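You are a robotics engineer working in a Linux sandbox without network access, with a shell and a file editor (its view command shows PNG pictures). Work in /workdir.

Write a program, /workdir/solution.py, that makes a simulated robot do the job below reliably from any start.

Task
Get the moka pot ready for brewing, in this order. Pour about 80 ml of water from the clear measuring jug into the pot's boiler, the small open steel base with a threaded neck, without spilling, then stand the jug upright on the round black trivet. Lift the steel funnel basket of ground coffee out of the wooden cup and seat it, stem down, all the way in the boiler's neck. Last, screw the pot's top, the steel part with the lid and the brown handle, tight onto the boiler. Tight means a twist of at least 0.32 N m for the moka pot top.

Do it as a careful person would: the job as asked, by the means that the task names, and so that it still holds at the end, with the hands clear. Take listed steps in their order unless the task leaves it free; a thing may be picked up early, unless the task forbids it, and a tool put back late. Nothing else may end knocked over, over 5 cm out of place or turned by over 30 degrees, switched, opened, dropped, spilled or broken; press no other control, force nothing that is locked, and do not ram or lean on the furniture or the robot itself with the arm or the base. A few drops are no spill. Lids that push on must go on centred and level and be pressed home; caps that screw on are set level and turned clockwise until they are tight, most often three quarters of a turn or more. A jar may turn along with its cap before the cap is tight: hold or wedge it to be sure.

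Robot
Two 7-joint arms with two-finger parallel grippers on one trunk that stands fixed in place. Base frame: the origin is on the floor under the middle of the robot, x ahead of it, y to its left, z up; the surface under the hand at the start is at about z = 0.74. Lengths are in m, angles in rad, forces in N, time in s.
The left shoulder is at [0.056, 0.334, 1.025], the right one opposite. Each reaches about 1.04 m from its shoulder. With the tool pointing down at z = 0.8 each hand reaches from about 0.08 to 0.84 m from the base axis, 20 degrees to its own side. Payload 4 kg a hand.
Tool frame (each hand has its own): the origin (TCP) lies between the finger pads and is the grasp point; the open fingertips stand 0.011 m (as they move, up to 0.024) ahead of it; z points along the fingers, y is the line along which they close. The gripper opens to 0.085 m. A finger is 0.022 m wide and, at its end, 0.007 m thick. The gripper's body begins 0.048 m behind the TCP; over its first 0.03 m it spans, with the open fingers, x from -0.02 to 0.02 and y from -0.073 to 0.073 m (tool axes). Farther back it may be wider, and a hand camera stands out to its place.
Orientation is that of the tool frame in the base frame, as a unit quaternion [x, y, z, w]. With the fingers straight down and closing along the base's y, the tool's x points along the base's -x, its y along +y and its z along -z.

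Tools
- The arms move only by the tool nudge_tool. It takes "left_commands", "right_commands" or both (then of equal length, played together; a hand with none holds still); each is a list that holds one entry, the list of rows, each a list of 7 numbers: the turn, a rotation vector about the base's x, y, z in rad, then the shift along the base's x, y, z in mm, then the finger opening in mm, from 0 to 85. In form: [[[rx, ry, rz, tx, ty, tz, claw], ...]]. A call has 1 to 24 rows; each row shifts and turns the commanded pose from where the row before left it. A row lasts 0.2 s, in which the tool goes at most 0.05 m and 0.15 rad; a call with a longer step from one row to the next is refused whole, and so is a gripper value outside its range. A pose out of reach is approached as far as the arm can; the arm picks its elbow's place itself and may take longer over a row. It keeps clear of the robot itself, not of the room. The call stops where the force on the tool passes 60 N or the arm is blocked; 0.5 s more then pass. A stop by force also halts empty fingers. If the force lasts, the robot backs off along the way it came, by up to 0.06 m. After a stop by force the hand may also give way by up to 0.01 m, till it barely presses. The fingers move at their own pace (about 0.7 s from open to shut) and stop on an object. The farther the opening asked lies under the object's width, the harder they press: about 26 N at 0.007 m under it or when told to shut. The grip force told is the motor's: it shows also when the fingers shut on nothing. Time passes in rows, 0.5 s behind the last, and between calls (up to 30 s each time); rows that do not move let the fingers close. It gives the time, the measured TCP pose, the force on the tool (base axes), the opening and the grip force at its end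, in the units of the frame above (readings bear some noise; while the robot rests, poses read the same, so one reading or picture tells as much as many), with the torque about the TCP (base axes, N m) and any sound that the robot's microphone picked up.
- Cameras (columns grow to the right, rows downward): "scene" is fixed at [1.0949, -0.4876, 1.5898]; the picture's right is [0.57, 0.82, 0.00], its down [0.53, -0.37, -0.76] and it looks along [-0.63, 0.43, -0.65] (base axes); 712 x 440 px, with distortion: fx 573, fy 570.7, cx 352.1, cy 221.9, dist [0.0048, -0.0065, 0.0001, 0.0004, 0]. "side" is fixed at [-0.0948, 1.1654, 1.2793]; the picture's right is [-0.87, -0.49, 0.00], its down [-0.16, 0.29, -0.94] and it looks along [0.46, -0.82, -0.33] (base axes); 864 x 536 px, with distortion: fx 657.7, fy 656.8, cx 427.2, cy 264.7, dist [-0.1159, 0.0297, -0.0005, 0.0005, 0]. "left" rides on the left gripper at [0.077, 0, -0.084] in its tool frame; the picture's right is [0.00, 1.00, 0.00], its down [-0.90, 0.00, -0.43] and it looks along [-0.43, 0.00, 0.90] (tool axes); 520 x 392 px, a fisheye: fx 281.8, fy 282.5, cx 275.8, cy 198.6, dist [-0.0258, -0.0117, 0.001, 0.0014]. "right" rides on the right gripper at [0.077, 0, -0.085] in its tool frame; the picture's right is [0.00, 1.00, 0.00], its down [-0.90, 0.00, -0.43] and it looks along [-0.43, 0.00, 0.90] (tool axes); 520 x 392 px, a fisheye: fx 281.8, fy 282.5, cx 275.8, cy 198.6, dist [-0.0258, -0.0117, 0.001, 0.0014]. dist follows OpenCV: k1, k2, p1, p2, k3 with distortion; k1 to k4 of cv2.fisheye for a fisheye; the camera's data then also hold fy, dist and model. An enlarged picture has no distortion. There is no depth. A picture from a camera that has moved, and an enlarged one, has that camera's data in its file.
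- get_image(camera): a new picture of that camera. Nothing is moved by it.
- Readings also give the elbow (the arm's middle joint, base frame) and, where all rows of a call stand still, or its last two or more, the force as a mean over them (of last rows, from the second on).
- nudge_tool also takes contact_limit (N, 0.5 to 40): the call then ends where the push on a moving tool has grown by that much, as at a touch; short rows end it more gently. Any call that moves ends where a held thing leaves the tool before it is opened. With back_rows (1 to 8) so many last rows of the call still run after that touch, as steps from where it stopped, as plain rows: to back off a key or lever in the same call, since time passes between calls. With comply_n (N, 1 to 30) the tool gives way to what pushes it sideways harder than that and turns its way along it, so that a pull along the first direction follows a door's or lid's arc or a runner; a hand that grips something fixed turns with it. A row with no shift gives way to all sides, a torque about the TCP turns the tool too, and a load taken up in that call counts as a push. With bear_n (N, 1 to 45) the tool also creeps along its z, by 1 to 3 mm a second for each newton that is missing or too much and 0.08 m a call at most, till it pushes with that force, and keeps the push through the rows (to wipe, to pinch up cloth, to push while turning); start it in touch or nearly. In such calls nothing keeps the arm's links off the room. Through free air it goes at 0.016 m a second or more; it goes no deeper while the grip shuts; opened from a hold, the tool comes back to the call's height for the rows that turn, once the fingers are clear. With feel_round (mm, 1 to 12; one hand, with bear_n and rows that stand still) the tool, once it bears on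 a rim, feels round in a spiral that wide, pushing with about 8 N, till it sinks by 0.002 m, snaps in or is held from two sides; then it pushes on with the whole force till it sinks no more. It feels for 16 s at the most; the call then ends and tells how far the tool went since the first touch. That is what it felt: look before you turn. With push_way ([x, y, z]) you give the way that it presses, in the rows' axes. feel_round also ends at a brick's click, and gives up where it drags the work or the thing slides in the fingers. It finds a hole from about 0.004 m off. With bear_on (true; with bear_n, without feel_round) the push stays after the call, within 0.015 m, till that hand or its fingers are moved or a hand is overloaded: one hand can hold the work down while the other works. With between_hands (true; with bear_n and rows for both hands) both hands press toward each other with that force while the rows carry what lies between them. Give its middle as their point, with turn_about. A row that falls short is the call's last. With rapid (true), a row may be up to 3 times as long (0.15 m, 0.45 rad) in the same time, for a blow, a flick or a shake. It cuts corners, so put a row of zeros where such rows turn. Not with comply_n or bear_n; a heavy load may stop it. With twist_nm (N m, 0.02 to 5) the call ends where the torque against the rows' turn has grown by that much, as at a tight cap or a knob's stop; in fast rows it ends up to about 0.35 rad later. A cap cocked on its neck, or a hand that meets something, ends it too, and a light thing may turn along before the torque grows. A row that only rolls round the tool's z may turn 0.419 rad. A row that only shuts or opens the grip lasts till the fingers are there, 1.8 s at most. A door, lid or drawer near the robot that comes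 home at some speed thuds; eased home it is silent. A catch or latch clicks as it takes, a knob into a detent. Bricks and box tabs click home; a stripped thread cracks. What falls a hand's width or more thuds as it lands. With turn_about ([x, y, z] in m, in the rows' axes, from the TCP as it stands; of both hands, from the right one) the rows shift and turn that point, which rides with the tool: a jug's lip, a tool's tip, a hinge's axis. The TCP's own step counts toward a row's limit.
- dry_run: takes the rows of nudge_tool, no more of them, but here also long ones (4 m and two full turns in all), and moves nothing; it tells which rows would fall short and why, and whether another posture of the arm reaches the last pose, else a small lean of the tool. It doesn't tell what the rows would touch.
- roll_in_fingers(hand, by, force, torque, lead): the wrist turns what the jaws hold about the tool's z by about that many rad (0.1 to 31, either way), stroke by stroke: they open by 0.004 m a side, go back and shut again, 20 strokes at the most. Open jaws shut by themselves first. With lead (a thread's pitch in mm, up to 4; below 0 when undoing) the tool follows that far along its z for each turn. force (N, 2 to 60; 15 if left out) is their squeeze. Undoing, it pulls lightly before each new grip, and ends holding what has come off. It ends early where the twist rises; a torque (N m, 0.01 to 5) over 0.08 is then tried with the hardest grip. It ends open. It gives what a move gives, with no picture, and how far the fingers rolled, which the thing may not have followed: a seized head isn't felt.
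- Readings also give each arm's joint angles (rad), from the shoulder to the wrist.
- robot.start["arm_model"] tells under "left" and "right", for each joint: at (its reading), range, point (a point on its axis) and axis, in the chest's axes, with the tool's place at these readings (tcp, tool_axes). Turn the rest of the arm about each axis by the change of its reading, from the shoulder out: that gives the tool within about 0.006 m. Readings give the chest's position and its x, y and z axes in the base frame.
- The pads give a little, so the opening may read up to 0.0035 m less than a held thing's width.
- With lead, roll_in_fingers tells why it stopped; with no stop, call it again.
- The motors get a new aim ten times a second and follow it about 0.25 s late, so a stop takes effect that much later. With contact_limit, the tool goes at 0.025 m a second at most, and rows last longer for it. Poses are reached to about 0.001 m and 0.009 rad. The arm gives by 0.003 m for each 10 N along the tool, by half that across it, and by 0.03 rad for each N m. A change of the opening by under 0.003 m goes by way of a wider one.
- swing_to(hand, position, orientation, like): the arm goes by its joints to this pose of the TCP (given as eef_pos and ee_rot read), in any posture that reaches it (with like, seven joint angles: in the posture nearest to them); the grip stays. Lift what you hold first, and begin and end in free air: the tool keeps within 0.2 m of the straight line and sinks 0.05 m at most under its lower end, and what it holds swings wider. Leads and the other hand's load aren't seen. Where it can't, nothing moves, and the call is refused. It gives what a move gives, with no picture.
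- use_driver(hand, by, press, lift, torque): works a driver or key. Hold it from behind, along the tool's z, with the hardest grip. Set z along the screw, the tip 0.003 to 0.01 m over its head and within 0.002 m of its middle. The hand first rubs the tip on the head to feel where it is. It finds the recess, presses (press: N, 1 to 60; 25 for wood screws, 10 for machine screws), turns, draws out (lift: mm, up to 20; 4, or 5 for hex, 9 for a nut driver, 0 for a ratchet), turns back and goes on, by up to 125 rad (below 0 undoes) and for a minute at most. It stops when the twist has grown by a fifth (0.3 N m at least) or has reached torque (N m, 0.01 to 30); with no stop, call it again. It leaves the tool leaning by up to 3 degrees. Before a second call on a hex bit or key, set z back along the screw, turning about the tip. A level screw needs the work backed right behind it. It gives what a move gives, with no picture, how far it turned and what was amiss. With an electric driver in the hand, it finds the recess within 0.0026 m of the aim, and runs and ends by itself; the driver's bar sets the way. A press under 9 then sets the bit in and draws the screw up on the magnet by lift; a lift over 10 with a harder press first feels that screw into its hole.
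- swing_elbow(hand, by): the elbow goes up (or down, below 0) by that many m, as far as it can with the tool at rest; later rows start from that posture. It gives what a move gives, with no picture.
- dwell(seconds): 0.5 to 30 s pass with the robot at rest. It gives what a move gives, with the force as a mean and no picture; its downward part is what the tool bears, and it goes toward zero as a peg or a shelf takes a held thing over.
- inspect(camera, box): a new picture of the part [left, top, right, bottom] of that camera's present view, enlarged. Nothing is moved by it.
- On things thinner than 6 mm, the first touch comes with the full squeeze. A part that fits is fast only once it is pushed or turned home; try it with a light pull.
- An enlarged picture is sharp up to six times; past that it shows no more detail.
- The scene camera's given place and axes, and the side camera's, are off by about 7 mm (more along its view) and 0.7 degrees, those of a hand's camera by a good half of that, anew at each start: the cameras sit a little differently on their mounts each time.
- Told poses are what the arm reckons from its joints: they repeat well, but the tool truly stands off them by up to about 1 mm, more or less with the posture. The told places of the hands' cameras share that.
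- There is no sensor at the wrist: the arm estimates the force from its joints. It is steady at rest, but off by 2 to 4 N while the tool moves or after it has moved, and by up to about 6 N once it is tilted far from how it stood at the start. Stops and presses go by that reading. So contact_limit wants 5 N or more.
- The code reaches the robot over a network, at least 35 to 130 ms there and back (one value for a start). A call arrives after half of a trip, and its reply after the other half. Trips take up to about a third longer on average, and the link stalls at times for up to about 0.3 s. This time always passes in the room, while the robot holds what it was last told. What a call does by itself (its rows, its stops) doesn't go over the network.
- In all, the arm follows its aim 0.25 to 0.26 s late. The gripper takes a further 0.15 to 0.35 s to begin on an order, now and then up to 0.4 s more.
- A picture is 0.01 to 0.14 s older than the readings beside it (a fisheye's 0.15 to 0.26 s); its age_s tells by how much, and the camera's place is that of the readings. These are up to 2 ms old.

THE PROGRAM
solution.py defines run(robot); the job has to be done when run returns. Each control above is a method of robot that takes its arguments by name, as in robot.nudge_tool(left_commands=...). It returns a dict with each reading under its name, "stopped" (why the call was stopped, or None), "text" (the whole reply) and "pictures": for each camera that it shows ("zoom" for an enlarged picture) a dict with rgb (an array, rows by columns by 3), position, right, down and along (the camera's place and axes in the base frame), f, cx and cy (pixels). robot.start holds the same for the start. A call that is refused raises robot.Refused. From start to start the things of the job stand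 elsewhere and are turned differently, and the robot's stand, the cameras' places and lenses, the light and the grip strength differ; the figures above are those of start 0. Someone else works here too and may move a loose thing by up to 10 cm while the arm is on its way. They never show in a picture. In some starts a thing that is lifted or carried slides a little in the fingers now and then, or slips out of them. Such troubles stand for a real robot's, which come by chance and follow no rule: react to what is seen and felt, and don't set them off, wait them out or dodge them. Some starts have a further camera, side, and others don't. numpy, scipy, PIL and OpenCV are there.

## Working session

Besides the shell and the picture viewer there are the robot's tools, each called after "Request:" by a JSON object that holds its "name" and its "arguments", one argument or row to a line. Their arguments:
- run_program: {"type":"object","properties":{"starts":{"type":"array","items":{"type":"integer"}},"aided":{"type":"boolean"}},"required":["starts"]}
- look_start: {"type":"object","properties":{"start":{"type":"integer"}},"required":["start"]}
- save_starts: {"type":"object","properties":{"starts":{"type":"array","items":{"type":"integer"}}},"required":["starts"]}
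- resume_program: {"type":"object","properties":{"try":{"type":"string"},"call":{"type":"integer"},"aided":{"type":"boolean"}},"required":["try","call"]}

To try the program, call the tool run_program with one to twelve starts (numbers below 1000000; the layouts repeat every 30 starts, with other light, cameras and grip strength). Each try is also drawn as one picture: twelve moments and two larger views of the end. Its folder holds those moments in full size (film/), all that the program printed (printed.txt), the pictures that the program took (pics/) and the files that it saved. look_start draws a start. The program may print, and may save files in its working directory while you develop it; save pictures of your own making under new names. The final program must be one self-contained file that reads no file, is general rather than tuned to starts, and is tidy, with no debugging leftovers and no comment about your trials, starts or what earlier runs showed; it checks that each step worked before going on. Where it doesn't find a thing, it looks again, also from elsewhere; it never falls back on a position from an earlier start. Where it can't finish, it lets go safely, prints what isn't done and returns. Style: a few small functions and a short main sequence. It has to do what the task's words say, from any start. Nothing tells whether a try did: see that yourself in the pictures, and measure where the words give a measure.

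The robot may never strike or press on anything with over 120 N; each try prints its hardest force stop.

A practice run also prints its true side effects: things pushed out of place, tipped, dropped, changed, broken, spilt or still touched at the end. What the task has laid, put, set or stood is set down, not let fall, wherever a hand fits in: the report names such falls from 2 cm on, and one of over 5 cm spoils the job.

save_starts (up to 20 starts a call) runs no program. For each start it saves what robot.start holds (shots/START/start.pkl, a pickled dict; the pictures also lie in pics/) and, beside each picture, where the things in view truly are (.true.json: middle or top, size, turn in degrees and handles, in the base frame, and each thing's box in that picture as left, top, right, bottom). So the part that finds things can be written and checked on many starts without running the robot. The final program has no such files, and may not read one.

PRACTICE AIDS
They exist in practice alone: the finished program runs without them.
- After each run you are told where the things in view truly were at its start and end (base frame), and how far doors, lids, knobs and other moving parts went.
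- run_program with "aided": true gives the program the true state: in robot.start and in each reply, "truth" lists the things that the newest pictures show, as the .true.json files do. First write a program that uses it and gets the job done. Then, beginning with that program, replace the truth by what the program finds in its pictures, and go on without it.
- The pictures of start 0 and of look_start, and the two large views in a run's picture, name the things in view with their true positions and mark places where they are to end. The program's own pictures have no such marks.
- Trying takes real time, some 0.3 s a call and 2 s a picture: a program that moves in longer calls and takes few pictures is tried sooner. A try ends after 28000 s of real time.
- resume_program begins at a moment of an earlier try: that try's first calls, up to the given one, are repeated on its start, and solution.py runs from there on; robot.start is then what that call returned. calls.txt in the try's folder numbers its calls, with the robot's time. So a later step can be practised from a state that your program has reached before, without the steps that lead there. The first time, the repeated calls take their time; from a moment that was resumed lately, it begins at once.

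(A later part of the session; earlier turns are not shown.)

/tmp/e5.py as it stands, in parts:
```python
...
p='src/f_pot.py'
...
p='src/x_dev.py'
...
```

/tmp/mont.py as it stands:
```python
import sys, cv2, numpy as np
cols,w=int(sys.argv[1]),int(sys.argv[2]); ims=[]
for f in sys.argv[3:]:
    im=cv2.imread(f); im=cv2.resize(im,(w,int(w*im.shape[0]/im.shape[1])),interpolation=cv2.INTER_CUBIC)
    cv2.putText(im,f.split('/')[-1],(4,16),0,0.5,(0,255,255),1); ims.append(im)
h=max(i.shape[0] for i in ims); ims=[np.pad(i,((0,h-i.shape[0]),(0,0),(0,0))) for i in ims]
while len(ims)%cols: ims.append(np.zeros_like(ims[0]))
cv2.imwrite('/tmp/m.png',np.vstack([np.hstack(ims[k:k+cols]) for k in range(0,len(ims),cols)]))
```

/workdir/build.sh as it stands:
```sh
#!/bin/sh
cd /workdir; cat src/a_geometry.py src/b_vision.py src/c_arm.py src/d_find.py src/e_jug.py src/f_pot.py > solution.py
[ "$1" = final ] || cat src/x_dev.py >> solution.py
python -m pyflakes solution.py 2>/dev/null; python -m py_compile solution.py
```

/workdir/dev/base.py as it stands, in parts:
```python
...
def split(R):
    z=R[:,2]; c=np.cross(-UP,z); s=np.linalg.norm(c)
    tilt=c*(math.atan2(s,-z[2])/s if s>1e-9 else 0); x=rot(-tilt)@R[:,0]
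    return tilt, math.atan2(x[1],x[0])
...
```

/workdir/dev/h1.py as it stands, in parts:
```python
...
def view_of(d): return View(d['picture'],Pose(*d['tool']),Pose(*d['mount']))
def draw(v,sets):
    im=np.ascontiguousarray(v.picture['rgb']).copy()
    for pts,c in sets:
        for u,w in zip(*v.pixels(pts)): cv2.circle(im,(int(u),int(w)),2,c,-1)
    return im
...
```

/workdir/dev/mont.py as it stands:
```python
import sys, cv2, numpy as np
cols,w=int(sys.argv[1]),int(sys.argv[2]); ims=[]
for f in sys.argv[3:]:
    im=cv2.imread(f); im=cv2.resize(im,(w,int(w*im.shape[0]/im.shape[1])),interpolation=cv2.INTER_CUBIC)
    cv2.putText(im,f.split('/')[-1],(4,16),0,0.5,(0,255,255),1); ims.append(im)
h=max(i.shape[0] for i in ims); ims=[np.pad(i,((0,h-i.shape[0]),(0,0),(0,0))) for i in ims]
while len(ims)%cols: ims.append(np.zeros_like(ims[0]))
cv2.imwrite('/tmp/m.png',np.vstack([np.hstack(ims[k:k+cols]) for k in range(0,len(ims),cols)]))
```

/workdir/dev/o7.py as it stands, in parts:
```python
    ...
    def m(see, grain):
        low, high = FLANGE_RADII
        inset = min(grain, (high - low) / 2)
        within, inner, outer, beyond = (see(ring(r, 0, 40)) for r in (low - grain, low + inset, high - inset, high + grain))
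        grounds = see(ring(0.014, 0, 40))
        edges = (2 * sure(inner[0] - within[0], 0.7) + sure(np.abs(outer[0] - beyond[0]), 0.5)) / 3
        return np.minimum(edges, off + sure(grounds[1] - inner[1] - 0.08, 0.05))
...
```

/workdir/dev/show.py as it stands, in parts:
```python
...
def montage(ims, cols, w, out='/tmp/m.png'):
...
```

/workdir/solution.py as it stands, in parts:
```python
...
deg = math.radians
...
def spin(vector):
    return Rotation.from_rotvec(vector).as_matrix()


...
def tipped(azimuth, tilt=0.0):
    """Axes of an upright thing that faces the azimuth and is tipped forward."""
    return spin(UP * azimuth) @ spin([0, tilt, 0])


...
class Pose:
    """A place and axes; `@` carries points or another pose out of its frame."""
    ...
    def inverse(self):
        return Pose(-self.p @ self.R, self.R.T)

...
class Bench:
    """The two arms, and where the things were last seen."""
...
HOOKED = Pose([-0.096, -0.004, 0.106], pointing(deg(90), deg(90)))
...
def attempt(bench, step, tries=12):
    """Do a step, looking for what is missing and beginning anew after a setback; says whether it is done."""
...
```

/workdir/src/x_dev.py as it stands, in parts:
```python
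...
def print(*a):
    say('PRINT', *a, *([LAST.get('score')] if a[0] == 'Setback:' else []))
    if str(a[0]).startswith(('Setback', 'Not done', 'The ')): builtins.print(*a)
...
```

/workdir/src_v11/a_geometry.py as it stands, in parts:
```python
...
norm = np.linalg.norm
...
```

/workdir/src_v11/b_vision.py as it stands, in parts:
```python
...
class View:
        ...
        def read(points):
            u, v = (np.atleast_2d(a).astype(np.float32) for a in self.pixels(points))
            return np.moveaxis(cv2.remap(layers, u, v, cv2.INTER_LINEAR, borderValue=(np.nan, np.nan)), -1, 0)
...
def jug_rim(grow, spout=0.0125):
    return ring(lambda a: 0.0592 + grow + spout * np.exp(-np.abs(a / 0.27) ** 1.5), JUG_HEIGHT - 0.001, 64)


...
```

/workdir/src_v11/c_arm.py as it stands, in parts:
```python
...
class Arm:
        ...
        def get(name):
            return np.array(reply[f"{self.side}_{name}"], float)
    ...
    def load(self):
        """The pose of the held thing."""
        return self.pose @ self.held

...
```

```bash
cd /workdir && ./build.sh && cat > dev/res_jug.py <<'EOF'
class Proxy:
    def __init__(self, robot):
        self.r = robot
        self.start = dict(robot.dwell(seconds=0.5))
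        self.start['pictures'] = {s: robot.get_image(camera=s)['pictures'][s] for s in ('left', 'right')}
    def __getattr__(self, n): return getattr(self.r, n)
def setup(robot):
    b = Bench(Proxy(robot))
    b.right.wrist_flipped = True
    b.places.update(funnel=Pose([0.797, 0.107, 0.828], tipped(deg(38), deg(13))), boiler=Pose([0.417, 0.183, 0.8015]), trivet=Pose([0.408, 0.443, 0.754]),
                    top=Pose([0.576, -0.149, 0.832], tipped(deg(96))), jug=Pose([0.418, -0.441, 0.74], tipped(deg(-41))))
    b.left.mount = Pose([-0.0008, 0.0014, -0.0008], spin(np.radians([-0.01, 0.1, -0.17])))
    b.right.mount = Pose([0.0019, 0.0021, -0.0057], spin(np.radians([-0.04, 0.04, 0.34])))
    b.right.opening, b.right.holding, b.right.held = 0.0, 'jug', HOOKED.inverse()
    b.lost = set()
    return b
def _run(robot):
    b = setup(robot)
    attempt(b, pour_water, 3)
    attempt(b, stand_jug, 3)
EOF
cat dev/res_jug.py >> solution.py
```

```text
(no output)
```

Request:
{"name": "resume_program", "arguments": {
  "try": "071_start1048",
  "call": 83,
  "aided": true
}}

```text
start 1048: the program ran to its end; ended at 250 s after 67 calls; force stops 0; side effects: none; picture: runs/073_start1048/film.png
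truly, at the start (base frame, m): measuring jug middle [0.408, -0.451, 0.812], turned -141.0 degrees; moka boiler middle [0.421, 0.184, 0.771], turned 13.0 degrees; trivet top [0.406, 0.442, 0.754], turned -91.0 degrees; coffee funnel basket middle [0.792, 0.104, 0.8], turned -33.0 degrees; moka boiler neck top [0.418, 0.183, 0.746], turned 139.0 degrees; moka pot lid middle [0.58, -0.15, 0.836], turned to -0.0 degrees (shut 0.0, open 112.0); trivet middle [0.406, 0.442, 0.747], turned -91.0 degrees; moka pot top middle [0.58, -0.131, 0.787], turned -90.0 degrees; jar lid middle [0.781, 0.208, 0.863], turned 8.0 degrees; coffee bean jar middle [0.781, 0.208, 0.805], turned 8.0 degrees
truly, at the end (base frame, m): measuring jug middle [0.389, 0.448, 0.827], turned -175.0 degrees; moka boiler middle [0.421, 0.184, 0.771], turned 13.0 degrees; trivet top [0.406, 0.442, 0.754], turned -91.0 degrees; coffee funnel basket middle [0.792, 0.104, 0.8], turned -33.0 degrees; moka boiler neck top [0.418, 0.183, 0.746], turned 139.0 degrees; trivet middle [0.406, 0.442, 0.747], turned -91.0 degrees; jar lid middle [0.781, 0.208, 0.863], turned 8.0 degrees
truly, parts that move: moka pot lid turns from 0 (shut) to 112 (open) degrees: -0 at the start, -0 to -0 on the way, -0 at the end; frother switch slides from 0 (shut) to 8 (open) mm: 0 at the start, 0 to 0 on the way, 0 at the end; frother whisk turns from 0 (shut) to 360 (open) degrees: -0 at the start, -0 to -0 on the way, -0 at the end
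The boiler holds about 74 ml of water.
```

```bash
cd /workdir; grep -E "jug in hand|  ml|====|carry|STOPPED|PRINT" runs/073_start1048/log.txt | cut -c1-200; cat > dev/q2.py <<'EOF'
from h1 import *
exec(open('src/e_jug.py').read())
ims=[]
D=[d for d in load('runs/073_start1048') if 'watch_jug' in d['tag']]
for i,d in enumerate(D[:8]):
    v=view_of(d); jug=Pose(*d['jug']); right=Pose(*d['right'])
    sets=[(jug@jug_rim(0),(0,0,255))]
    if i+1<len(D):
        n=D[i+1]; seen=right@Pose(*n['right']).inverse()@Pose(*n['jug']); sets.append((seen@jug_rim(0),(255,0,0)))
    ims.append((draw(v,sets),str(d['n'])))
    print(d['n'],d['truth'].get('measuring jug'))
montage(ims,4,400)
EOF
python dev/q2.py | cut -c1-250
```

```text
[6] carry r [0.968 0.   ] [0.249 0.082 0.969] strain 0.78 [ 0.4  0.9  0.   2.1  1.7 -1.6 -0.6] [ 0.2  0.9 -0.2  2.1  1.8 -1.4 -0.6] t 188.5
[8]   ml 0.0 0.9 t 188.5
[10] jug in hand NEW 1 [-0.02, 0.38] w 0.0095 turn [-14.4   1.1   0. ] [ 0.   9.  -3.8] tilt 51.1 true 52 lip err [-2.9 -0.7 -0.3] used [-2.9 -0.7 -0.3]
[13] jug in hand NEW 1 [0.72] w 0.0095 turn [-11.1   2.4  -0.2] [ 0.   8.3 -2.3] tilt 54.3 true 54 lip err [  6.5 -18.9  -3.9] used [  6.5 -18.9  -3.9]
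[15]   ml 0.0 0.9 t 196.4
[17] jug in hand same 1 [0.71] w 0.0095 turn [-11.7   2.2  -0.2] [ 0.   8.1 -2.6] tilt 56.1 true 56 lip err [  4.4 -16.1  -2.9] used [  4.6 -16.4  -3.1]
[18]   ml 0.0 0.9 t 197.9
[20] jug in hand same 1 [0.72] w 0.0095 turn [-11.3   2.3  -0.2] [ 0.1  9.3 -1.3] tilt 57.5 true 57 lip err [  5.7 -15.3  -3.2] used [  5.2 -16.6  -4. ]
[21]   ml 0.0 0.8 t 199.3
[23] jug in hand same 1 [0.67] w 0.0095 turn [-10.5   2.8  -0.2] [ 0.1 10.6 -0.1] tilt 59.2 true 59 lip err [  6.3 -15.   -1.8] used [  5.7 -16.9  -2.4]
[24]   ml 0.0 0.78 t 200.9
[26] jug in hand same 1 [0.68] w 0.0095 turn [-11.3   2.8  -0.2] [ 0.1  9.6 -0.6] tilt 60.6 true 60 lip err [  5.5 -15.5  -3. ] used [  5.3 -16.7  -3.2]
[27]   ml 0.0 0.73 t 202.3
[29] jug in hand same 1 [0.63] w 0.0095 turn [-11.5   2.8  -0.2] [ 0.1  8.3 -1.7] tilt 61.8 true 61 lip err [  5.2 -17.3  -3.8] used [  5.5 -17.3  -3.4]
[30]   ml 0.0 0.59 t 203.6
[32] jug in hand same 1 [0.58] w 0.0095 turn [-11.2   2.1  -0.2] [ 0.   8.7 -2.5] tilt 62.9 true 63 lip err [  6.6 -17.4  -1.9] used [  6.2 -18.1  -2.5]
[33]   ml 23.6 0.56 t 205.0
[35]   ml 38.1 0.55 t 206.5
[37]   ml 51.8 0.55 t 207.8
[39]   ml 54.5 0.55 t 209.0
[41] jug in hand same 1 [0.63] w 0.0095 turn [-11.3   3.1  -0.3] [0.1 9.8 0.1] tilt 64.7 true 64 lip err [  5.9 -17.2  -3. ] used [  5.9 -18.5  -2.8]
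[42]   ml 61.7 0.53 t 210.2
[44]   ml 72.6 0.53 t 211.7
[47]   ml 73.5 0.65 t 216.3
[47] PRINT The boiler holds about 74 ml of water.
[47] ==== step True clock 216.3 wall 648
[52] carry r [0.97 0.  ] [0.294 0.324 0.979] strain 0.77 [ 0.9  1.1  0.   1.8  0.7 -1.6 -0.6] [ 0.8  1.1 -0.2  1.8  0.8 -1.5 -0.5] t 227.4
[55] carry r [0.978 0.   ] [0.369 0.429 0.983] strain 0.63 [ 1.   1.1  0.   1.5  0.5 -1.3 -0.7] [ 0.9  1.2 -0.2  1.5  0.6 -1.2 -0.5] t 230.2
[58]   ! STOPPED right nudge_tool stopped in row 11 (right hand): touch
[64] ==== step True clock 250.0 wall 696
10 {'name': 'measuring jug', 'centre': [0.309, 0.128, 0.86], 'size': [0.173, 0.12, 0.145], 'yaw': -144.0, 'tilt': 52, 'foot_top_z': [0.744, 0.975], 'handles': [[0.273, 0.102, 0.927]]}
13 {'name': 'measuring jug', 'centre': [0.315, 0.129, 0.864], 'size': [0.173, 0.12, 0.145], 'yaw': -144.0, 'tilt': 54, 'foot_top_z': [0.745, 0.982], 'handles': [[0.282, 0.103, 0.932]]}
17 {'name': 'measuring jug', 'centre': [0.318, 0.131, 0.861], 'size': [0.173, 0.12, 0.145], 'yaw': -143.0, 'tilt': 56, 'foot_top_z': [0.745, 0.978], 'handles': [[0.287, 0.106, 0.932]]}
20 {'name': 'measuring jug', 'centre': [0.319, 0.13, 0.86], 'size': [0.173, 0.12, 0.145], 'yaw': -143.0, 'tilt': 57, 'foot_top_z': [0.744, 0.976], 'handles': [[0.289, 0.107, 0.932]]}
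23 {'name': 'measuring jug', 'centre': [0.321, 0.131, 0.86], 'size': [0.173, 0.12, 0.145], 'yaw': -143.0, 'tilt': 59, 'foot_top_z': [0.744, 0.976], 'handles': [[0.293, 0.109, 0.932]]}
26 {'name': 'measuring jug', 'centre': [0.32, 0.132, 0.859], 'size': [0.173, 0.12, 0.145], 'yaw': -143.0, 'tilt': 60, 'foot_top_z': [0.743, 0.975], 'handles': [[0.294, 0.11, 0.932]]}
29 {'name': 'measuring jug', 'centre': [0.322, 0.132, 0.861], 'size': [0.173, 0.12, 0.145], 'yaw': -142.0, 'tilt': 61, 'foot_top_z': [0.746, 0.976], 'handles': [[0.297, 0.111, 0.935]]}
32 {'name': 'measuring jug', 'centre': [0.322, 0.132, 0.863], 'size': [0.173, 0.12, 0.145], 'yaw': -142.0, 'tilt': 63, 'foot_top_z': [0.749, 0.978], 'handles': [[0.299, 0.113, 0.938]]}
```

View /tmp/m.png

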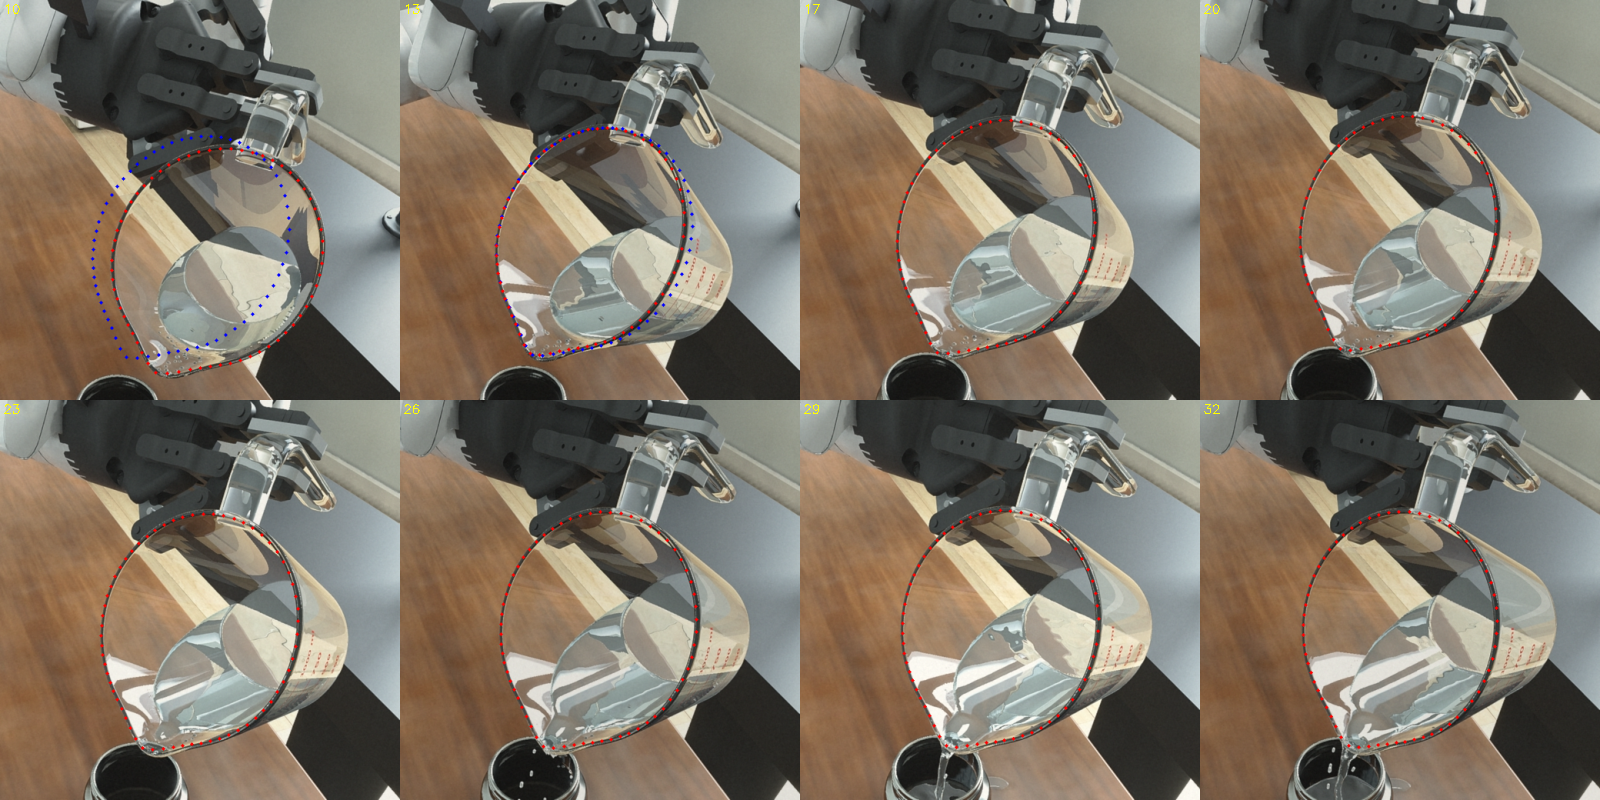

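```bash
cd /workdir && cat > dev/q3.py <<'EOF'
import glob,re,numpy as np
np.set_printoptions(precision=1,suppress=True,linewidth=200)
n=0
for f in sorted(glob.glob('runs/0[5-7]*/log.txt')):
    L=open(f).read()
    P=[np.array(m[1].split(),float) for m in re.finditer(r'funnel in hand [-\d.]+ \[([-\d. ]+)\]',L)]
    drops=len(re.findall('funnel is not in the fingers',L))
    if not P and not drops: continue
    n+=1
    d=[p-P[0] for p in P] if P else []
    big=max([np.linalg.norm(x) for x in d]+[np.linalg.norm(P[0]-[-3.4,0,12.8])]) if P else 0
    if big>3.5 or drops: print(f[5:-8],'drops',drops,' '.join(str(p[[0,2]]) for p in P[:8]))
print(n)
EOF
python dev/q3.py | tail -40
```

```text
050_start311 drops 0 [-2.2 13.9] [-3.3 12.9] [-5.7 10.6]
054_start303 drops 0 [-3.1 12.5] [-7.3 12.9]
054_start322 drops 0 [-4.  12.5] [-5.3 12.8] [-5.1 12.6] [-5.6 12.5] [-4.5 12.4] [-2.9 11.4] [-3.3 10.8] [-2. 10.]
054_start47 drops 0 [-3.4 13.3] [-4.7 13.4] [-6.8 12.9] [-6.7 13.1] [-7.  12.8]
057_start306 drops 2 [-5.  13.7] [-4.7 14. ] [-4.9 14.3] [-5.1 14.2] [-4.9 14. ] [-4.1 14.4] [-4.1 13.7] [-3.3 13.3]
061_start310 drops 1 [-4.6 13. ] [-5.8 12.4]
59
```

```bash
cd /workdir && ./build.sh final && awk 'length>120' solution.py && wc -l solution.py && cp solution.py solution_final_v4.py && diff solution_final_v3.py solution.py; grep -n -i -E "start [0-9]|trial[s ]|earlier|debug|truth|pickle|open\(" solution.py; head -5 solution.py
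```

```text
1406 solution.py
887,888c887,891
<     seen, score = fit([watcher.look(jug @ (JUG_HEIGHT * UP), 0.09)], match_rim, jug, [0, 0.008, 0.008, 0.08, 0.08, 0],
<                       lever=0.08, pivot=HOOKED.p, drag=(12, 0.3))
---
>     search = partial(fit, [watcher.look(jug @ (JUG_HEIGHT * UP), 0.09)], match_rim, jug,
>                      lever=0.08, pivot=HOOKED.p, drag=(12, 0.3))
>     seen, score = search([0, 0.008, 0.008, 0.08, 0.08, 0])
>     if score < 0.3:         # it may have swung far round the pinch
>         seen, score = max((seen, score), search([0, 0.02, 0.012, 0.45, 0.08, 0], 0.003), key=lambda found: found[1])
401:        trial = self.commands(rows_through([self.pose, *way, goal], 1, 1))
import math
from collections import namedtuple
from functools import partial
from itertools import product
```

Request:
{"name": "run_program", "arguments": {
  "starts": [1060,1061,1062,1063,1064,1065,1066,1067,1068,1069,1070,1071]
}}

```text
start 1060: the program ran to its end; ended at 430 s after 249 calls; force stops 0; side effects: none; picture: runs/074_start1060/film.png
truly, at the start (base frame, m): measuring jug middle [0.355, -0.396, 0.812], turned 47.0 degrees; moka boiler middle [0.269, -0.08, 0.771], turned 167.0 degrees; trivet top [0.486, 0.391, 0.754], turned 107.0 degrees; coffee funnel basket middle [0.742, 0.054, 0.8], turned -33.0 degrees; moka boiler neck top [0.272, -0.081, 0.746], turned -66.0 degrees; moka pot lid middle [0.53, -0.2, 0.836], turned to -0.0 degrees (shut 0.0, open 112.0); moka pot top middle [0.53, -0.181, 0.787], turned -90.0 degrees; steel measuring spoon middle [0.537, -0.382, 0.743], turned 75.0 degrees; tall tumbler middle [0.71, -0.36, 0.798], turned -90.0 degrees; jar lid middle [0.731, 0.158, 0.863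], turned 8.0 degrees; teaspoon middle [0.595, -0.49, 0.747], turned -80.0 degrees; espresso cup middle [0.68, -0.47, 0.768], turned -120.0 degrees; frother switch middle [0.525, -0.61, 0.769], slid to 0.0 (shut 0.0, open 0.008); battery milk frother middle [0.525, -0.599, 0.753], turned -90.0 degrees; coffee bean jar middle [0.731, 0.158, 0.805], turned 8.0 degrees
truly, at the end (base frame, m): measuring jug middle [0.476, 0.398, 0.827], turned 162.0 degrees; moka boiler middle [0.276, -0.069, 0.771], turned 97.0 degrees; trivet top [0.486, 0.391, 0.754], turned 107.0 degrees; coffee funnel basket middle [0.277, -0.072, 0.775], turned -61.0 degrees; moka boiler neck top [0.277, -0.072, 0.746], turned -136.0 degrees; frother switch middle [0.525, -0.61, 0.769], slid to 0.0 (shut 0.0, open 0.008)
truly, parts that move: moka pot lid turns from 0 (shut) to 112 (open) degrees: -0 at the start, -0 to -0 on the way, -0 at the end; frother switch slides from 0 (shut) to 8 (open) mm: 0 at the start, 0 to 0 on the way, 0 at the end; frother whisk turns from 0 (shut) to 360 (open) degrees: -0 at the start, -0 to -0 on the way, -0 at the end; mill crank turns from 0 (shut) to 360 (open) degrees: -0 at the start, -0 to -0 on the way, -0 at the end
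The boiler holds about 74 ml of water.
The moka pot is ready.

start 1061: the program ran to its end; ended at 403 s after 249 calls; force stops 0; side effects: none; picture: runs/074_start1061/film.png
truly, at the start (base frame, m): measuring jug middle [0.373, -0.131, 0.812], turned 149.0 degrees; moka boiler middle [0.317, 0.103, 0.771], turned -133.0 degrees; trivet top [0.421, 0.473, 0.754], turned 8.0 degrees; coffee funnel basket middle [0.792, 0.104, 0.8], turned -33.0 degrees; moka boiler neck top [0.319, 0.105, 0.746], turned -6.0 degrees; moka pot lid middle [0.58, -0.15, 0.836], turned to -0.0 degrees (shut 0.0, open 112.0); moka pot top middle [0.58, -0.131, 0.787], turned -90.0 degrees; trivet middle [0.421, 0.473, 0.747], turned 8.0 degrees; jar lid middle [0.781, 0.208, 0.863], turned 8.0 degrees; steel measuring spoon middle [0.587, -0.333, 0.743], turned 75.0 degrees; coffee bean jar middle [0.781, 0.208, 0.805], turned 8.0 degrees
truly, at the end (base frame, m): measuring jug middle [0.406, 0.476, 0.827], turned -175.0 degrees; moka boiler middle [0.321, 0.112, 0.771], turned 155.0 degrees; trivet top [0.421, 0.473, 0.754], turned 8.0 degrees; coffee funnel basket middle [0.324, 0.111, 0.775], turned -63.0 degrees; moka boiler neck top [0.324, 0.111, 0.746], turned -79.0 degrees
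truly, parts that move: moka pot lid turns from 0 (shut) to 112 (open) degrees: -0 at the start, -0 to -0 on the way, -0 at the end; frother switch slides from 0 (shut) to 8 (open) mm: 0 at the start, 0 to 0 on the way, 0 at the end; mill crank turns from 0 (shut) to 360 (open) degrees: -0 at the start, -0 to -0 on the way, -0 at the end
The boiler holds about 78 ml of water.
The moka pot is ready.

start 1062: the program ran to its end; ended at 426 s after 253 calls; force stops 0; side effects: none; picture: runs/074_start1062/film.png
truly, at the start (base frame, m): measuring jug middle [0.474, -0.379, 0.812], turned -175.0 degrees; moka boiler middle [0.364, 0.095, 0.771], turned -177.0 degrees; trivet top [0.449, 0.371, 0.754], turned 167.0 degrees; coffee funnel basket middle [0.842, 0.104, 0.8], turned -33.0 degrees; moka boiler neck top [0.367, 0.095, 0.746], turned -51.0 degrees; trivet middle [0.449, 0.371, 0.747], turned 167.0 degrees; moka pot lid middle [0.63, -0.15, 0.836], turned to -0.0 degrees (shut 0.0, open 112.0); moka pot top middle [0.63, -0.131, 0.787], turned -90.0 degrees
truly, at the end (base frame, m): measuring jug middle [0.435, 0.379, 0.827], turned 163.0 degrees; moka boiler middle [0.367, 0.111, 0.771], turned 118.0 degrees; trivet top [0.449, 0.371, 0.754], turned 167.0 degrees; coffee funnel basket middle [0.369, 0.108, 0.775], turned -56.0 degrees; moka boiler neck top [0.369, 0.108, 0.746], turned -115.0 degrees
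truly, parts that move: moka pot lid turns from 0 (shut) to 112 (open) degrees: -0 at the start, -0 to -0 on the way, -0 at the end; frother whisk turns from 0 (shut) to 360 (open) degrees: -0 at the start, -0 to -0 on the way, -0 at the end; mill crank turns from 0 (shut) to 360 (open) degrees: -0 at the start, -0 to -0 on the way, -0 at the end
The boiler holds about 83 ml of water.
The moka pot is ready.

start 1063: the program ran to its end; ended at 412 s after 241 calls; force stops 0; side effects: none; picture: runs/074_start1063/film.png
truly, at the start (base frame, m): measuring jug middle [0.487, -0.456, 0.812], turned -54.0 degrees; moka boiler middle [0.4, 0.042, 0.771], turned -28.0 degrees; trivet top [0.46, 0.214, 0.754], turned -109.0 degrees; coffee funnel basket middle [0.842, 0.154, 0.8], turned -33.0 degrees; moka boiler neck top [0.397, 0.044, 0.746], turned 98.0 degrees; trivet middle [0.46, 0.214, 0.747], turned -109.0 degrees; moka pot lid middle [0.63, -0.1, 0.836], turned to -0.0 degrees (shut 0.0, open 112.0); moka pot top middle [0.63, -0.081, 0.787], turned -90.0 degrees; steel measuring spoon middle [0.637, -0.282, 0.743], turned 75.0 degrees
truly, at the end (base frame, m): measuring jug middle [0.448, 0.226, 0.827], turned 142.0 degrees; moka boiler middle [0.408, 0.053, 0.771], turned -96.0 degrees; trivet top [0.46, 0.214, 0.754], turned -109.0 degrees; coffee funnel basket middle [0.408, 0.056, 0.775], turned -72.0 degrees; moka boiler neck top [0.408, 0.056, 0.746], turned 31.0 degrees
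truly, parts that move: moka pot lid turns from 0 (shut) to 112 (open) degrees: -0 at the start, -0 to -0 on the way, -0 at the end; frother switch slides from 0 (shut) to 8 (open) mm: 0 at the start, 0 to 0 on the way, 0 at the end; frother whisk turns from 0 (shut) to 360 (open) degrees: -0 at the start, -0 to -0 on the way, -0 at the end; hot plate dial turns from -170 (shut) to 0 (open) degrees: -170 at the start, -170 to -170 on the way, -170 at the end; mill crank turns from 0 (shut) to 360 (open) degrees: -0 at the start, -0 to -0 on the way, -0 at the end
The boiler holds about 76 ml of water.
The moka pot is ready.

start 1064: the program ran to its end; ended at 400 s after 243 calls; force stops 0; side effects: none; picture: runs/074_start1064/film.png
truly, at the start (base frame, m): measuring jug middle [0.377, -0.282, 0.812], turned -65.0 degrees; moka boiler middle [0.39, 0.105, 0.771], turned -144.0 degrees; trivet top [0.335, 0.518, 0.754], turned -92.0 degrees; coffee funnel basket middle [0.792, 0.154, 0.8], turned -33.0 degrees; moka boiler neck top [0.393, 0.107, 0.746], turned -18.0 degrees; moka pot lid middle [0.58, -0.1, 0.836], turned to -0.0 degrees (shut 0.0, open 112.0); moka pot top middle [0.58, -0.081, 0.787], turned -90.0 degrees; trivet middle [0.335, 0.518, 0.747], turned -92.0 degrees; steel measuring spoon middle [0.587, -0.283, 0.743], turned 75.0 degrees; jar lid middle [0.781, 0.258, 0.863], turned 8.0 degrees
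truly, at the end (base frame, m): measuring jug middle [0.316, 0.52, 0.827], turned -174.0 degrees; moka boiler middle [0.4, 0.115, 0.771], turned 169.0 degrees; trivet top [0.335, 0.518, 0.754], turned -92.0 degrees; coffee funnel basket middle [0.404, 0.114, 0.775], turned -51.0 degrees; moka boiler neck top [0.403, 0.114, 0.746], turned -65.0 degrees; trivet middle [0.335, 0.518, 0.747], turned -92.0 degrees
truly, parts that move: moka pot lid turns from 0 (shut) to 112 (open) degrees: -0 at the start, -0 to -0 on the way, -0 at the end; frother switch slides from 0 (shut) to 8 (open) mm: 0 at the start, 0 to 0 on the way, 0 at the end; frother whisk turns from 0 (shut) to 360 (open) degrees: -0 at the start, -0 to -0 on the way, -0 at the end; mill crank turns from 0 (shut) to 360 (open) degrees: -0 at the start, -0 to -0 on the way, -0 at the end
The boiler holds about 80 ml of water.
The moka pot is ready.

start 1065: the program ran to its end; ended at 406 s after 239 calls; force stops 0; side effects: none; picture: runs/074_start1065/film.png
truly, at the start (base frame, m): measuring jug middle [0.448, -0.453, 0.812], turned 25.0 degrees; moka boiler middle [0.379, -0.076, 0.771], turned 69.0 degrees; trivet top [0.413, 0.227, 0.754], turned 126.0 degrees; coffee funnel basket middle [0.842, 0.104, 0.8], turned -33.0 degrees; moka boiler neck top [0.378, -0.079, 0.746], turned -164.0 degrees; moka pot lid middle [0.63, -0.15, 0.836], turned to -0.0 degrees (shut 0.0, open 112.0); trivet middle [0.413, 0.227, 0.747], turned 126.0 degrees; moka pot top middle [0.63, -0.131, 0.787], turned -90.0 degrees
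truly, at the end (base frame, m): measuring jug middle [0.4, 0.217, 0.827], turned -147.0 degrees; moka boiler middle [0.389, -0.069, 0.771], turned 22.0 degrees; trivet top [0.413, 0.227, 0.754], turned 126.0 degrees; coffee funnel basket middle [0.386, -0.07, 0.775], turned -52.0 degrees; moka boiler neck top [0.386, -0.07, 0.746], turned 148.0 degrees
truly, parts that move: moka pot lid turns from 0 (shut) to 112 (open) degrees: -0 at the start, -0 to -0 on the way, -0 at the end; frother switch slides from 0 (shut) to 8 (open) mm: 0 at the start, 0 to 0 on the way, 0 at the end; frother whisk turns from 0 (shut) to 360 (open) degrees: -0 at the start, -0 to -0 on the way, -0 at the end; mill crank turns from 0 (shut) to 360 (open) degrees: -0 at the start, -0 to -0 on the way, -0 at the end
The boiler holds about 83 ml of water.
The moka pot is ready.

start 1066: the program ran to its end; ended at 380 s after 234 calls; force stops 0; side effects: none; picture: runs/074_start1066/film.png
truly, at the start (base frame, m): measuring jug middle [0.463, -0.327, 0.812], turned 178.0 degrees; moka boiler middle [0.539, 0.064, 0.771], turned 128.0 degrees; trivet top [0.58, 0.424, 0.754], turned -78.0 degrees; coffee funnel basket middle [0.842, 0.104, 0.8], turned -33.0 degrees; moka boiler neck top [0.541, 0.062, 0.746], turned -106.0 degrees; moka pot lid middle [0.63, -0.15, 0.836], turned to -0.0 degrees (shut 0.0, open 112.0); moka pot top middle [0.63, -0.131, 0.787], turned -90.0 degrees; steel measuring spoon middle [0.637, -0.333, 0.743], turned 75.0 degrees; trivet middle [0.58, 0.424, 0.747], turned -78.0 degrees
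truly, at the end (base frame, m): measuring jug middle [0.563, 0.432, 0.827], turned 164.0 degrees; moka boiler middle [0.549, 0.073, 0.771], turned 66.0 degrees; trivet top [0.58, 0.424, 0.754], turned -78.0 degrees; coffee funnel basket middle [0.548, 0.07, 0.775], turned -87.0 degrees; moka boiler neck top [0.548, 0.07, 0.746], turned -167.0 degrees
truly, parts that move: moka pot lid turns from 0 (shut) to 112 (open) degrees: -0 at the start, -0 to -0 on the way, -0 at the end; frother switch slides from 0 (shut) to 8 (open) mm: 0 at the start, 0 to 0 on the way, 0 at the end; frother whisk turns from 0 (shut) to 360 (open) degrees: -0 at the start, -0 to -0 on the way, -0 at the end; mill crank turns from 0 (shut) to 360 (open) degrees: -0 at the start, -0 to -0 on the way, -0 at the end
The boiler holds about 81 ml of water.
The moka pot is ready.

start 1067: the program ran to its end; ended at 382 s after 237 calls; force stops 0; side effects: none; picture: runs/074_start1067/film.png
truly, at the start (base frame, m): measuring jug middle [0.396, -0.262, 0.812], turned -7.0 degrees; moka boiler middle [0.435, -0.11, 0.771], turned -105.0 degrees; trivet top [0.436, 0.477, 0.754], turned 32.0 degrees; coffee funnel basket middle [0.792, 0.054, 0.8], turned -33.0 degrees; moka boiler neck top [0.436, -0.107, 0.746], turned 21.0 degrees; moka pot lid middle [0.58, -0.2, 0.836], turned to -0.0 degrees (shut 0.0, open 112.0); moka pot top middle [0.58, -0.181, 0.787], turned -90.0 degrees; steel measuring spoon middle [0.587, -0.383, 0.743], turned 75.0 degrees; tall tumbler middle [0.76, -0.36, 0.798], turned -90.0 degrees; jar lid middle [0.781, 0.158, 0.863], turned 8.0 degrees; teaspoon middle [0.645, -0.49, 0.747], turned -80.0 degrees; espresso cup middle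 [0.73, -0.47, 0.768], turned -120.0 degrees; frother switch middle [0.575, -0.61, 0.769], slid to 0.0 (shut 0.0, open 0.008)
truly, at the end (base frame, m): measuring jug middle [0.419, 0.477, 0.827], turned -175.0 degrees; moka boiler middle [0.441, -0.101, 0.771], turned -160.0 degrees; trivet top [0.436, 0.477, 0.754], turned 32.0 degrees; coffee funnel basket middle [0.444, -0.101, 0.775], turned -74.0 degrees; moka boiler neck top [0.444, -0.1, 0.746], turned -33.0 degrees
truly, parts that move: moka pot lid turns from 0 (shut) to 112 (open) degrees: -0 at the start, -0 to 1 on the way, -0 at the end; frother switch slides from 0 (shut) to 8 (open) mm: 0 at the start, 0 to 0 on the way, 0 at the end; mill crank turns from 0 (shut) to 360 (open) degrees: -0 at the start, -0 to -0 on the way, -0 at the end
The boiler holds about 80 ml of water.
The moka pot is ready.

start 1068: the program ran to its end; ended at 413 s after 236 calls; force stops 0; side effects: none; picture: runs/074_start1068/film.png
truly, at the start (base frame, m): measuring jug middle [0.326, -0.367, 0.812], turned 77.0 degrees; moka boiler middle [0.308, -0.15, 0.771], turned 5.0 degrees; trivet top [0.342, 0.202, 0.754], turned -112.0 degrees; coffee funnel basket middle [0.792, 0.054, 0.8], turned -33.0 degrees; moka boiler neck top [0.305, -0.15, 0.746], turned 132.0 degrees; moka pot lid middle [0.58, -0.2, 0.836], turned to -0.0 degrees (shut 0.0, open 112.0); moka pot top middle [0.58, -0.181, 0.787], turned -90.0 degrees; steel measuring spoon middle [0.587, -0.383, 0.743], turned 75.0 degrees; trivet middle [0.342, 0.202, 0.747], turned -112.0 degrees; jar lid middle [0.781, 0.158, 0.863], turned 8.0 degrees; teaspoon middle [0.645, -0.49, 0.747], turned -80.0 degrees; tall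 tumbler middle [0.76, -0.36, 0.798], turned -90.0 degrees; frother switch middle [0.575, -0.61, 0.769], slid to 0.0 (shut 0.0, open 0.008); battery milk frother middle [0.575, -0.599, 0.753], turned -90.0 degrees; espresso cup middle [0.73, -0.47, 0.768], turned -120.0 degrees
truly, at the end (base frame, m): measuring jug middle [0.331, 0.193, 0.827], turned -153.0 degrees; moka boiler middle [0.312, -0.146, 0.771], turned -43.0 degrees; trivet top [0.342, 0.202, 0.754], turned -112.0 degrees; coffee funnel basket middle [0.31, -0.144, 0.775], turned -44.0 degrees; moka boiler neck top [0.31, -0.144, 0.746], turned 83.0 degrees
truly, parts that move: moka pot lid turns from 0 (shut) to 112 (open) degrees: -0 at the start, -0 to -0 on the way, -0 at the end; frother switch slides from 0 (shut) to 8 (open) mm: 0 at the start, 0 to 0 on the way, 0 at the end; mill crank turns from 0 (shut) to 360 (open) degrees: -0 at the start, -0 to -0 on the way, -0 at the end
The boiler holds about 82 ml of water.
The moka pot is ready.

start 1069: the program ran to its end; ended at 374 s after 229 calls; force stops 0; side effects: none; picture: runs/074_start1069/film.png
truly, at the start (base frame, m): measuring jug middle [0.382, -0.485, 0.812], turned 129.0 degrees; moka boiler middle [0.409, -0.054, 0.771], turned 134.0 degrees; trivet top [0.356, 0.273, 0.754], turned -38.0 degrees; coffee funnel basket middle [0.792, 0.054, 0.8], turned -33.0 degrees; moka boiler neck top [0.411, -0.056, 0.746], turned -99.0 degrees; moka pot lid middle [0.58, -0.2, 0.836], turned to -0.0 degrees (shut 0.0, open 112.0); trivet middle [0.356, 0.273, 0.747], turned -38.0 degrees; moka pot top middle [0.58, -0.181, 0.787], turned -90.0 degrees; jar lid middle [0.781, 0.158, 0.863], turned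 8.0 degrees; coffee bean jar middle [0.781, 0.158, 0.805], turned 8.0 degrees; steel measuring spoon middle [0.587, -0.383, 0.743], turned 75.0 degrees
truly, at the end (base frame, m): measuring jug middle [0.34, 0.275, 0.827], turned -173.0 degrees; moka boiler middle [0.422, -0.046, 0.771], turned 64.0 degrees; trivet top [0.356, 0.273, 0.754], turned -38.0 degrees; coffee funnel basket middle [0.421, -0.049, 0.775], turned -84.0 degrees; moka boiler neck top [0.421, -0.049, 0.746], turned -170.0 degrees
truly, parts that move: moka pot lid turns from 0 (shut) to 112 (open) degrees: -0 at the start, -0 to -0 on the way, -0 at the end; frother switch slides from 0 (shut) to 8 (open) mm: 0 at the start, 0 to 0 on the way, 0 at the end; frother whisk turns from 0 (shut) to 360 (open) degrees: -0 at the start, -0 to -0 on the way, -0 at the end; mill crank turns from 0 (shut) to 360 (open) degrees: -0 at the start, -0 to -0 on the way, -0 at the end
The boiler holds about 80 ml of water.
The moka pot is ready.

start 1070: the program ran to its end; ended at 416 s after 243 calls; force stops 0; side effects: none; picture: runs/074_start1070/film.png
truly, at the start (base frame, m): measuring jug middle [0.412, -0.278, 0.812], turned -10.0 degrees; moka boiler middle [0.417, -0.015, 0.771], turned -4.0 degrees; trivet top [0.35, 0.446, 0.754], turned -87.0 degrees; coffee funnel basket middle [0.792, 0.104, 0.8], turned -33.0 degrees; moka boiler neck top [0.414, -0.015, 0.746], turned 123.0 degrees; moka pot lid middle [0.58, -0.15, 0.836], turned to -0.0 degrees (shut 0.0, open 112.0); jar lid middle [0.781, 0.208, 0.863], turned 8.0 degrees; moka pot top middle [0.58, -0.131, 0.787], turned -90.0 degrees; coffee bean jar middle [0.781, 0.208, 0.805], turned 8.0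 degrees; wooden grounds cup middle [0.787, 0.101, 0.778], turned -70.0 degrees; steel measuring spoon middle [0.587, -0.333, 0.743], turned 75.0 degrees; trivet middle [0.35, 0.446, 0.747], turned -87.0 degrees
truly, at the end (base frame, m): measuring jug middle [0.333, 0.444, 0.827], turned -171.0 degrees; moka boiler middle [0.424, -0.01, 0.771], turned -76.0 degrees; trivet top [0.35, 0.446, 0.754], turned -87.0 degrees; coffee funnel basket middle [0.423, -0.007, 0.775], turned -82.0 degrees; moka boiler neck top [0.423, -0.007, 0.746], turned 51.0 degrees
truly, parts that move: moka pot lid turns from 0 (shut) to 112 (open) degrees: -0 at the start, -0 to -0 on the way, -0 at the end; frother switch slides from 0 (shut) to 8 (open) mm: 0 at the start, 0 to 0 on the way, 0 at the end; frother whisk turns from 0 (shut) to 360 (open) degrees: -0 at the start, -0 to -0 on the way, -0 at the end; mill crank turns from 0 (shut) to 360 (open) degrees: -0 at the start, -0 to -0 on the way, -0 at the end
The boiler holds about 77 ml of water.
The moka pot is ready.

start 1071: the program ran to its end; ended at 405 s after 241 calls; force stops 0; side effects: none; picture: runs/074_start1071/film.png
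truly, at the start (base frame, m): measuring jug middle [0.363, -0.308, 0.812], turned 8.0 degrees; moka boiler middle [0.368, -0.063, 0.771], turned 41.0 degrees; trivet top [0.43, 0.327, 0.754], turned 173.0 degrees; coffee funnel basket middle [0.792, 0.054, 0.8], turned -33.0 degrees; moka boiler neck top [0.366, -0.065, 0.746], turned 168.0 degrees; moka pot lid middle [0.58, -0.2, 0.836], turned to -0.0 degrees (shut 0.0, open 112.0); moka pot top middle [0.58, -0.181, 0.787], turned -90.0 degrees; steel measuring spoon middle [0.587, -0.382, 0.743], turned 75.0 degrees; trivet middle [0.43, 0.327, 0.747], turned 173.0 degrees; tall tumbler middle [0.76, -0.36, 0.798], turned -90.0 degrees; jar lid middle [0.781, 0.158, 0.863], turned 8.0 degrees
truly, at the end (base frame, m): measuring jug middle [0.418, 0.32, 0.827], turned -157.0 degrees; moka boiler middle [0.373, -0.059, 0.771], turned -8.0 degrees; trivet top [0.43, 0.327, 0.754], turned 173.0 degrees; coffee funnel basket middle [0.37, -0.058, 0.775], turned -52.0 degrees; moka boiler neck top [0.37, -0.059, 0.746], turned 119.0 degrees
truly, parts that move: moka pot lid turns from 0 (shut) to 112 (open) degrees: -0 at the start, -0 to -0 on the way, -0 at the end; frother switch slides from 0 (shut) to 8 (open) mm: 0 at the start, 0 to 0 on the way, 0 at the end; mill crank turns from 0 (shut) to 360 (open) degrees: -0 at the start, -0 to -0 on the way, -0 at the end
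The boiler holds about 76 ml of water.
The moka pot is ready.
```

```bash
cd /workdir && F=""; for d in runs/074_*; do F="$F $(ls $d/film/11_*.png)"; done; python dev/mont.py 3 640 $F && cp /tmp/m.png /tmp/m_end.png; Z=""; for d in runs/074_*; do Z="$Z $(ls $d/pics/*_zoom.png | tail -2 | head -1)"; done; python dev/mont.py 4 400 $Z && cp /tmp/m.png /tmp/m_zoom.png; cmp solution.py solution_final_v4.py && cmp solution.py runs/074_start1071/solution.py && echo same
```

```text
same
```

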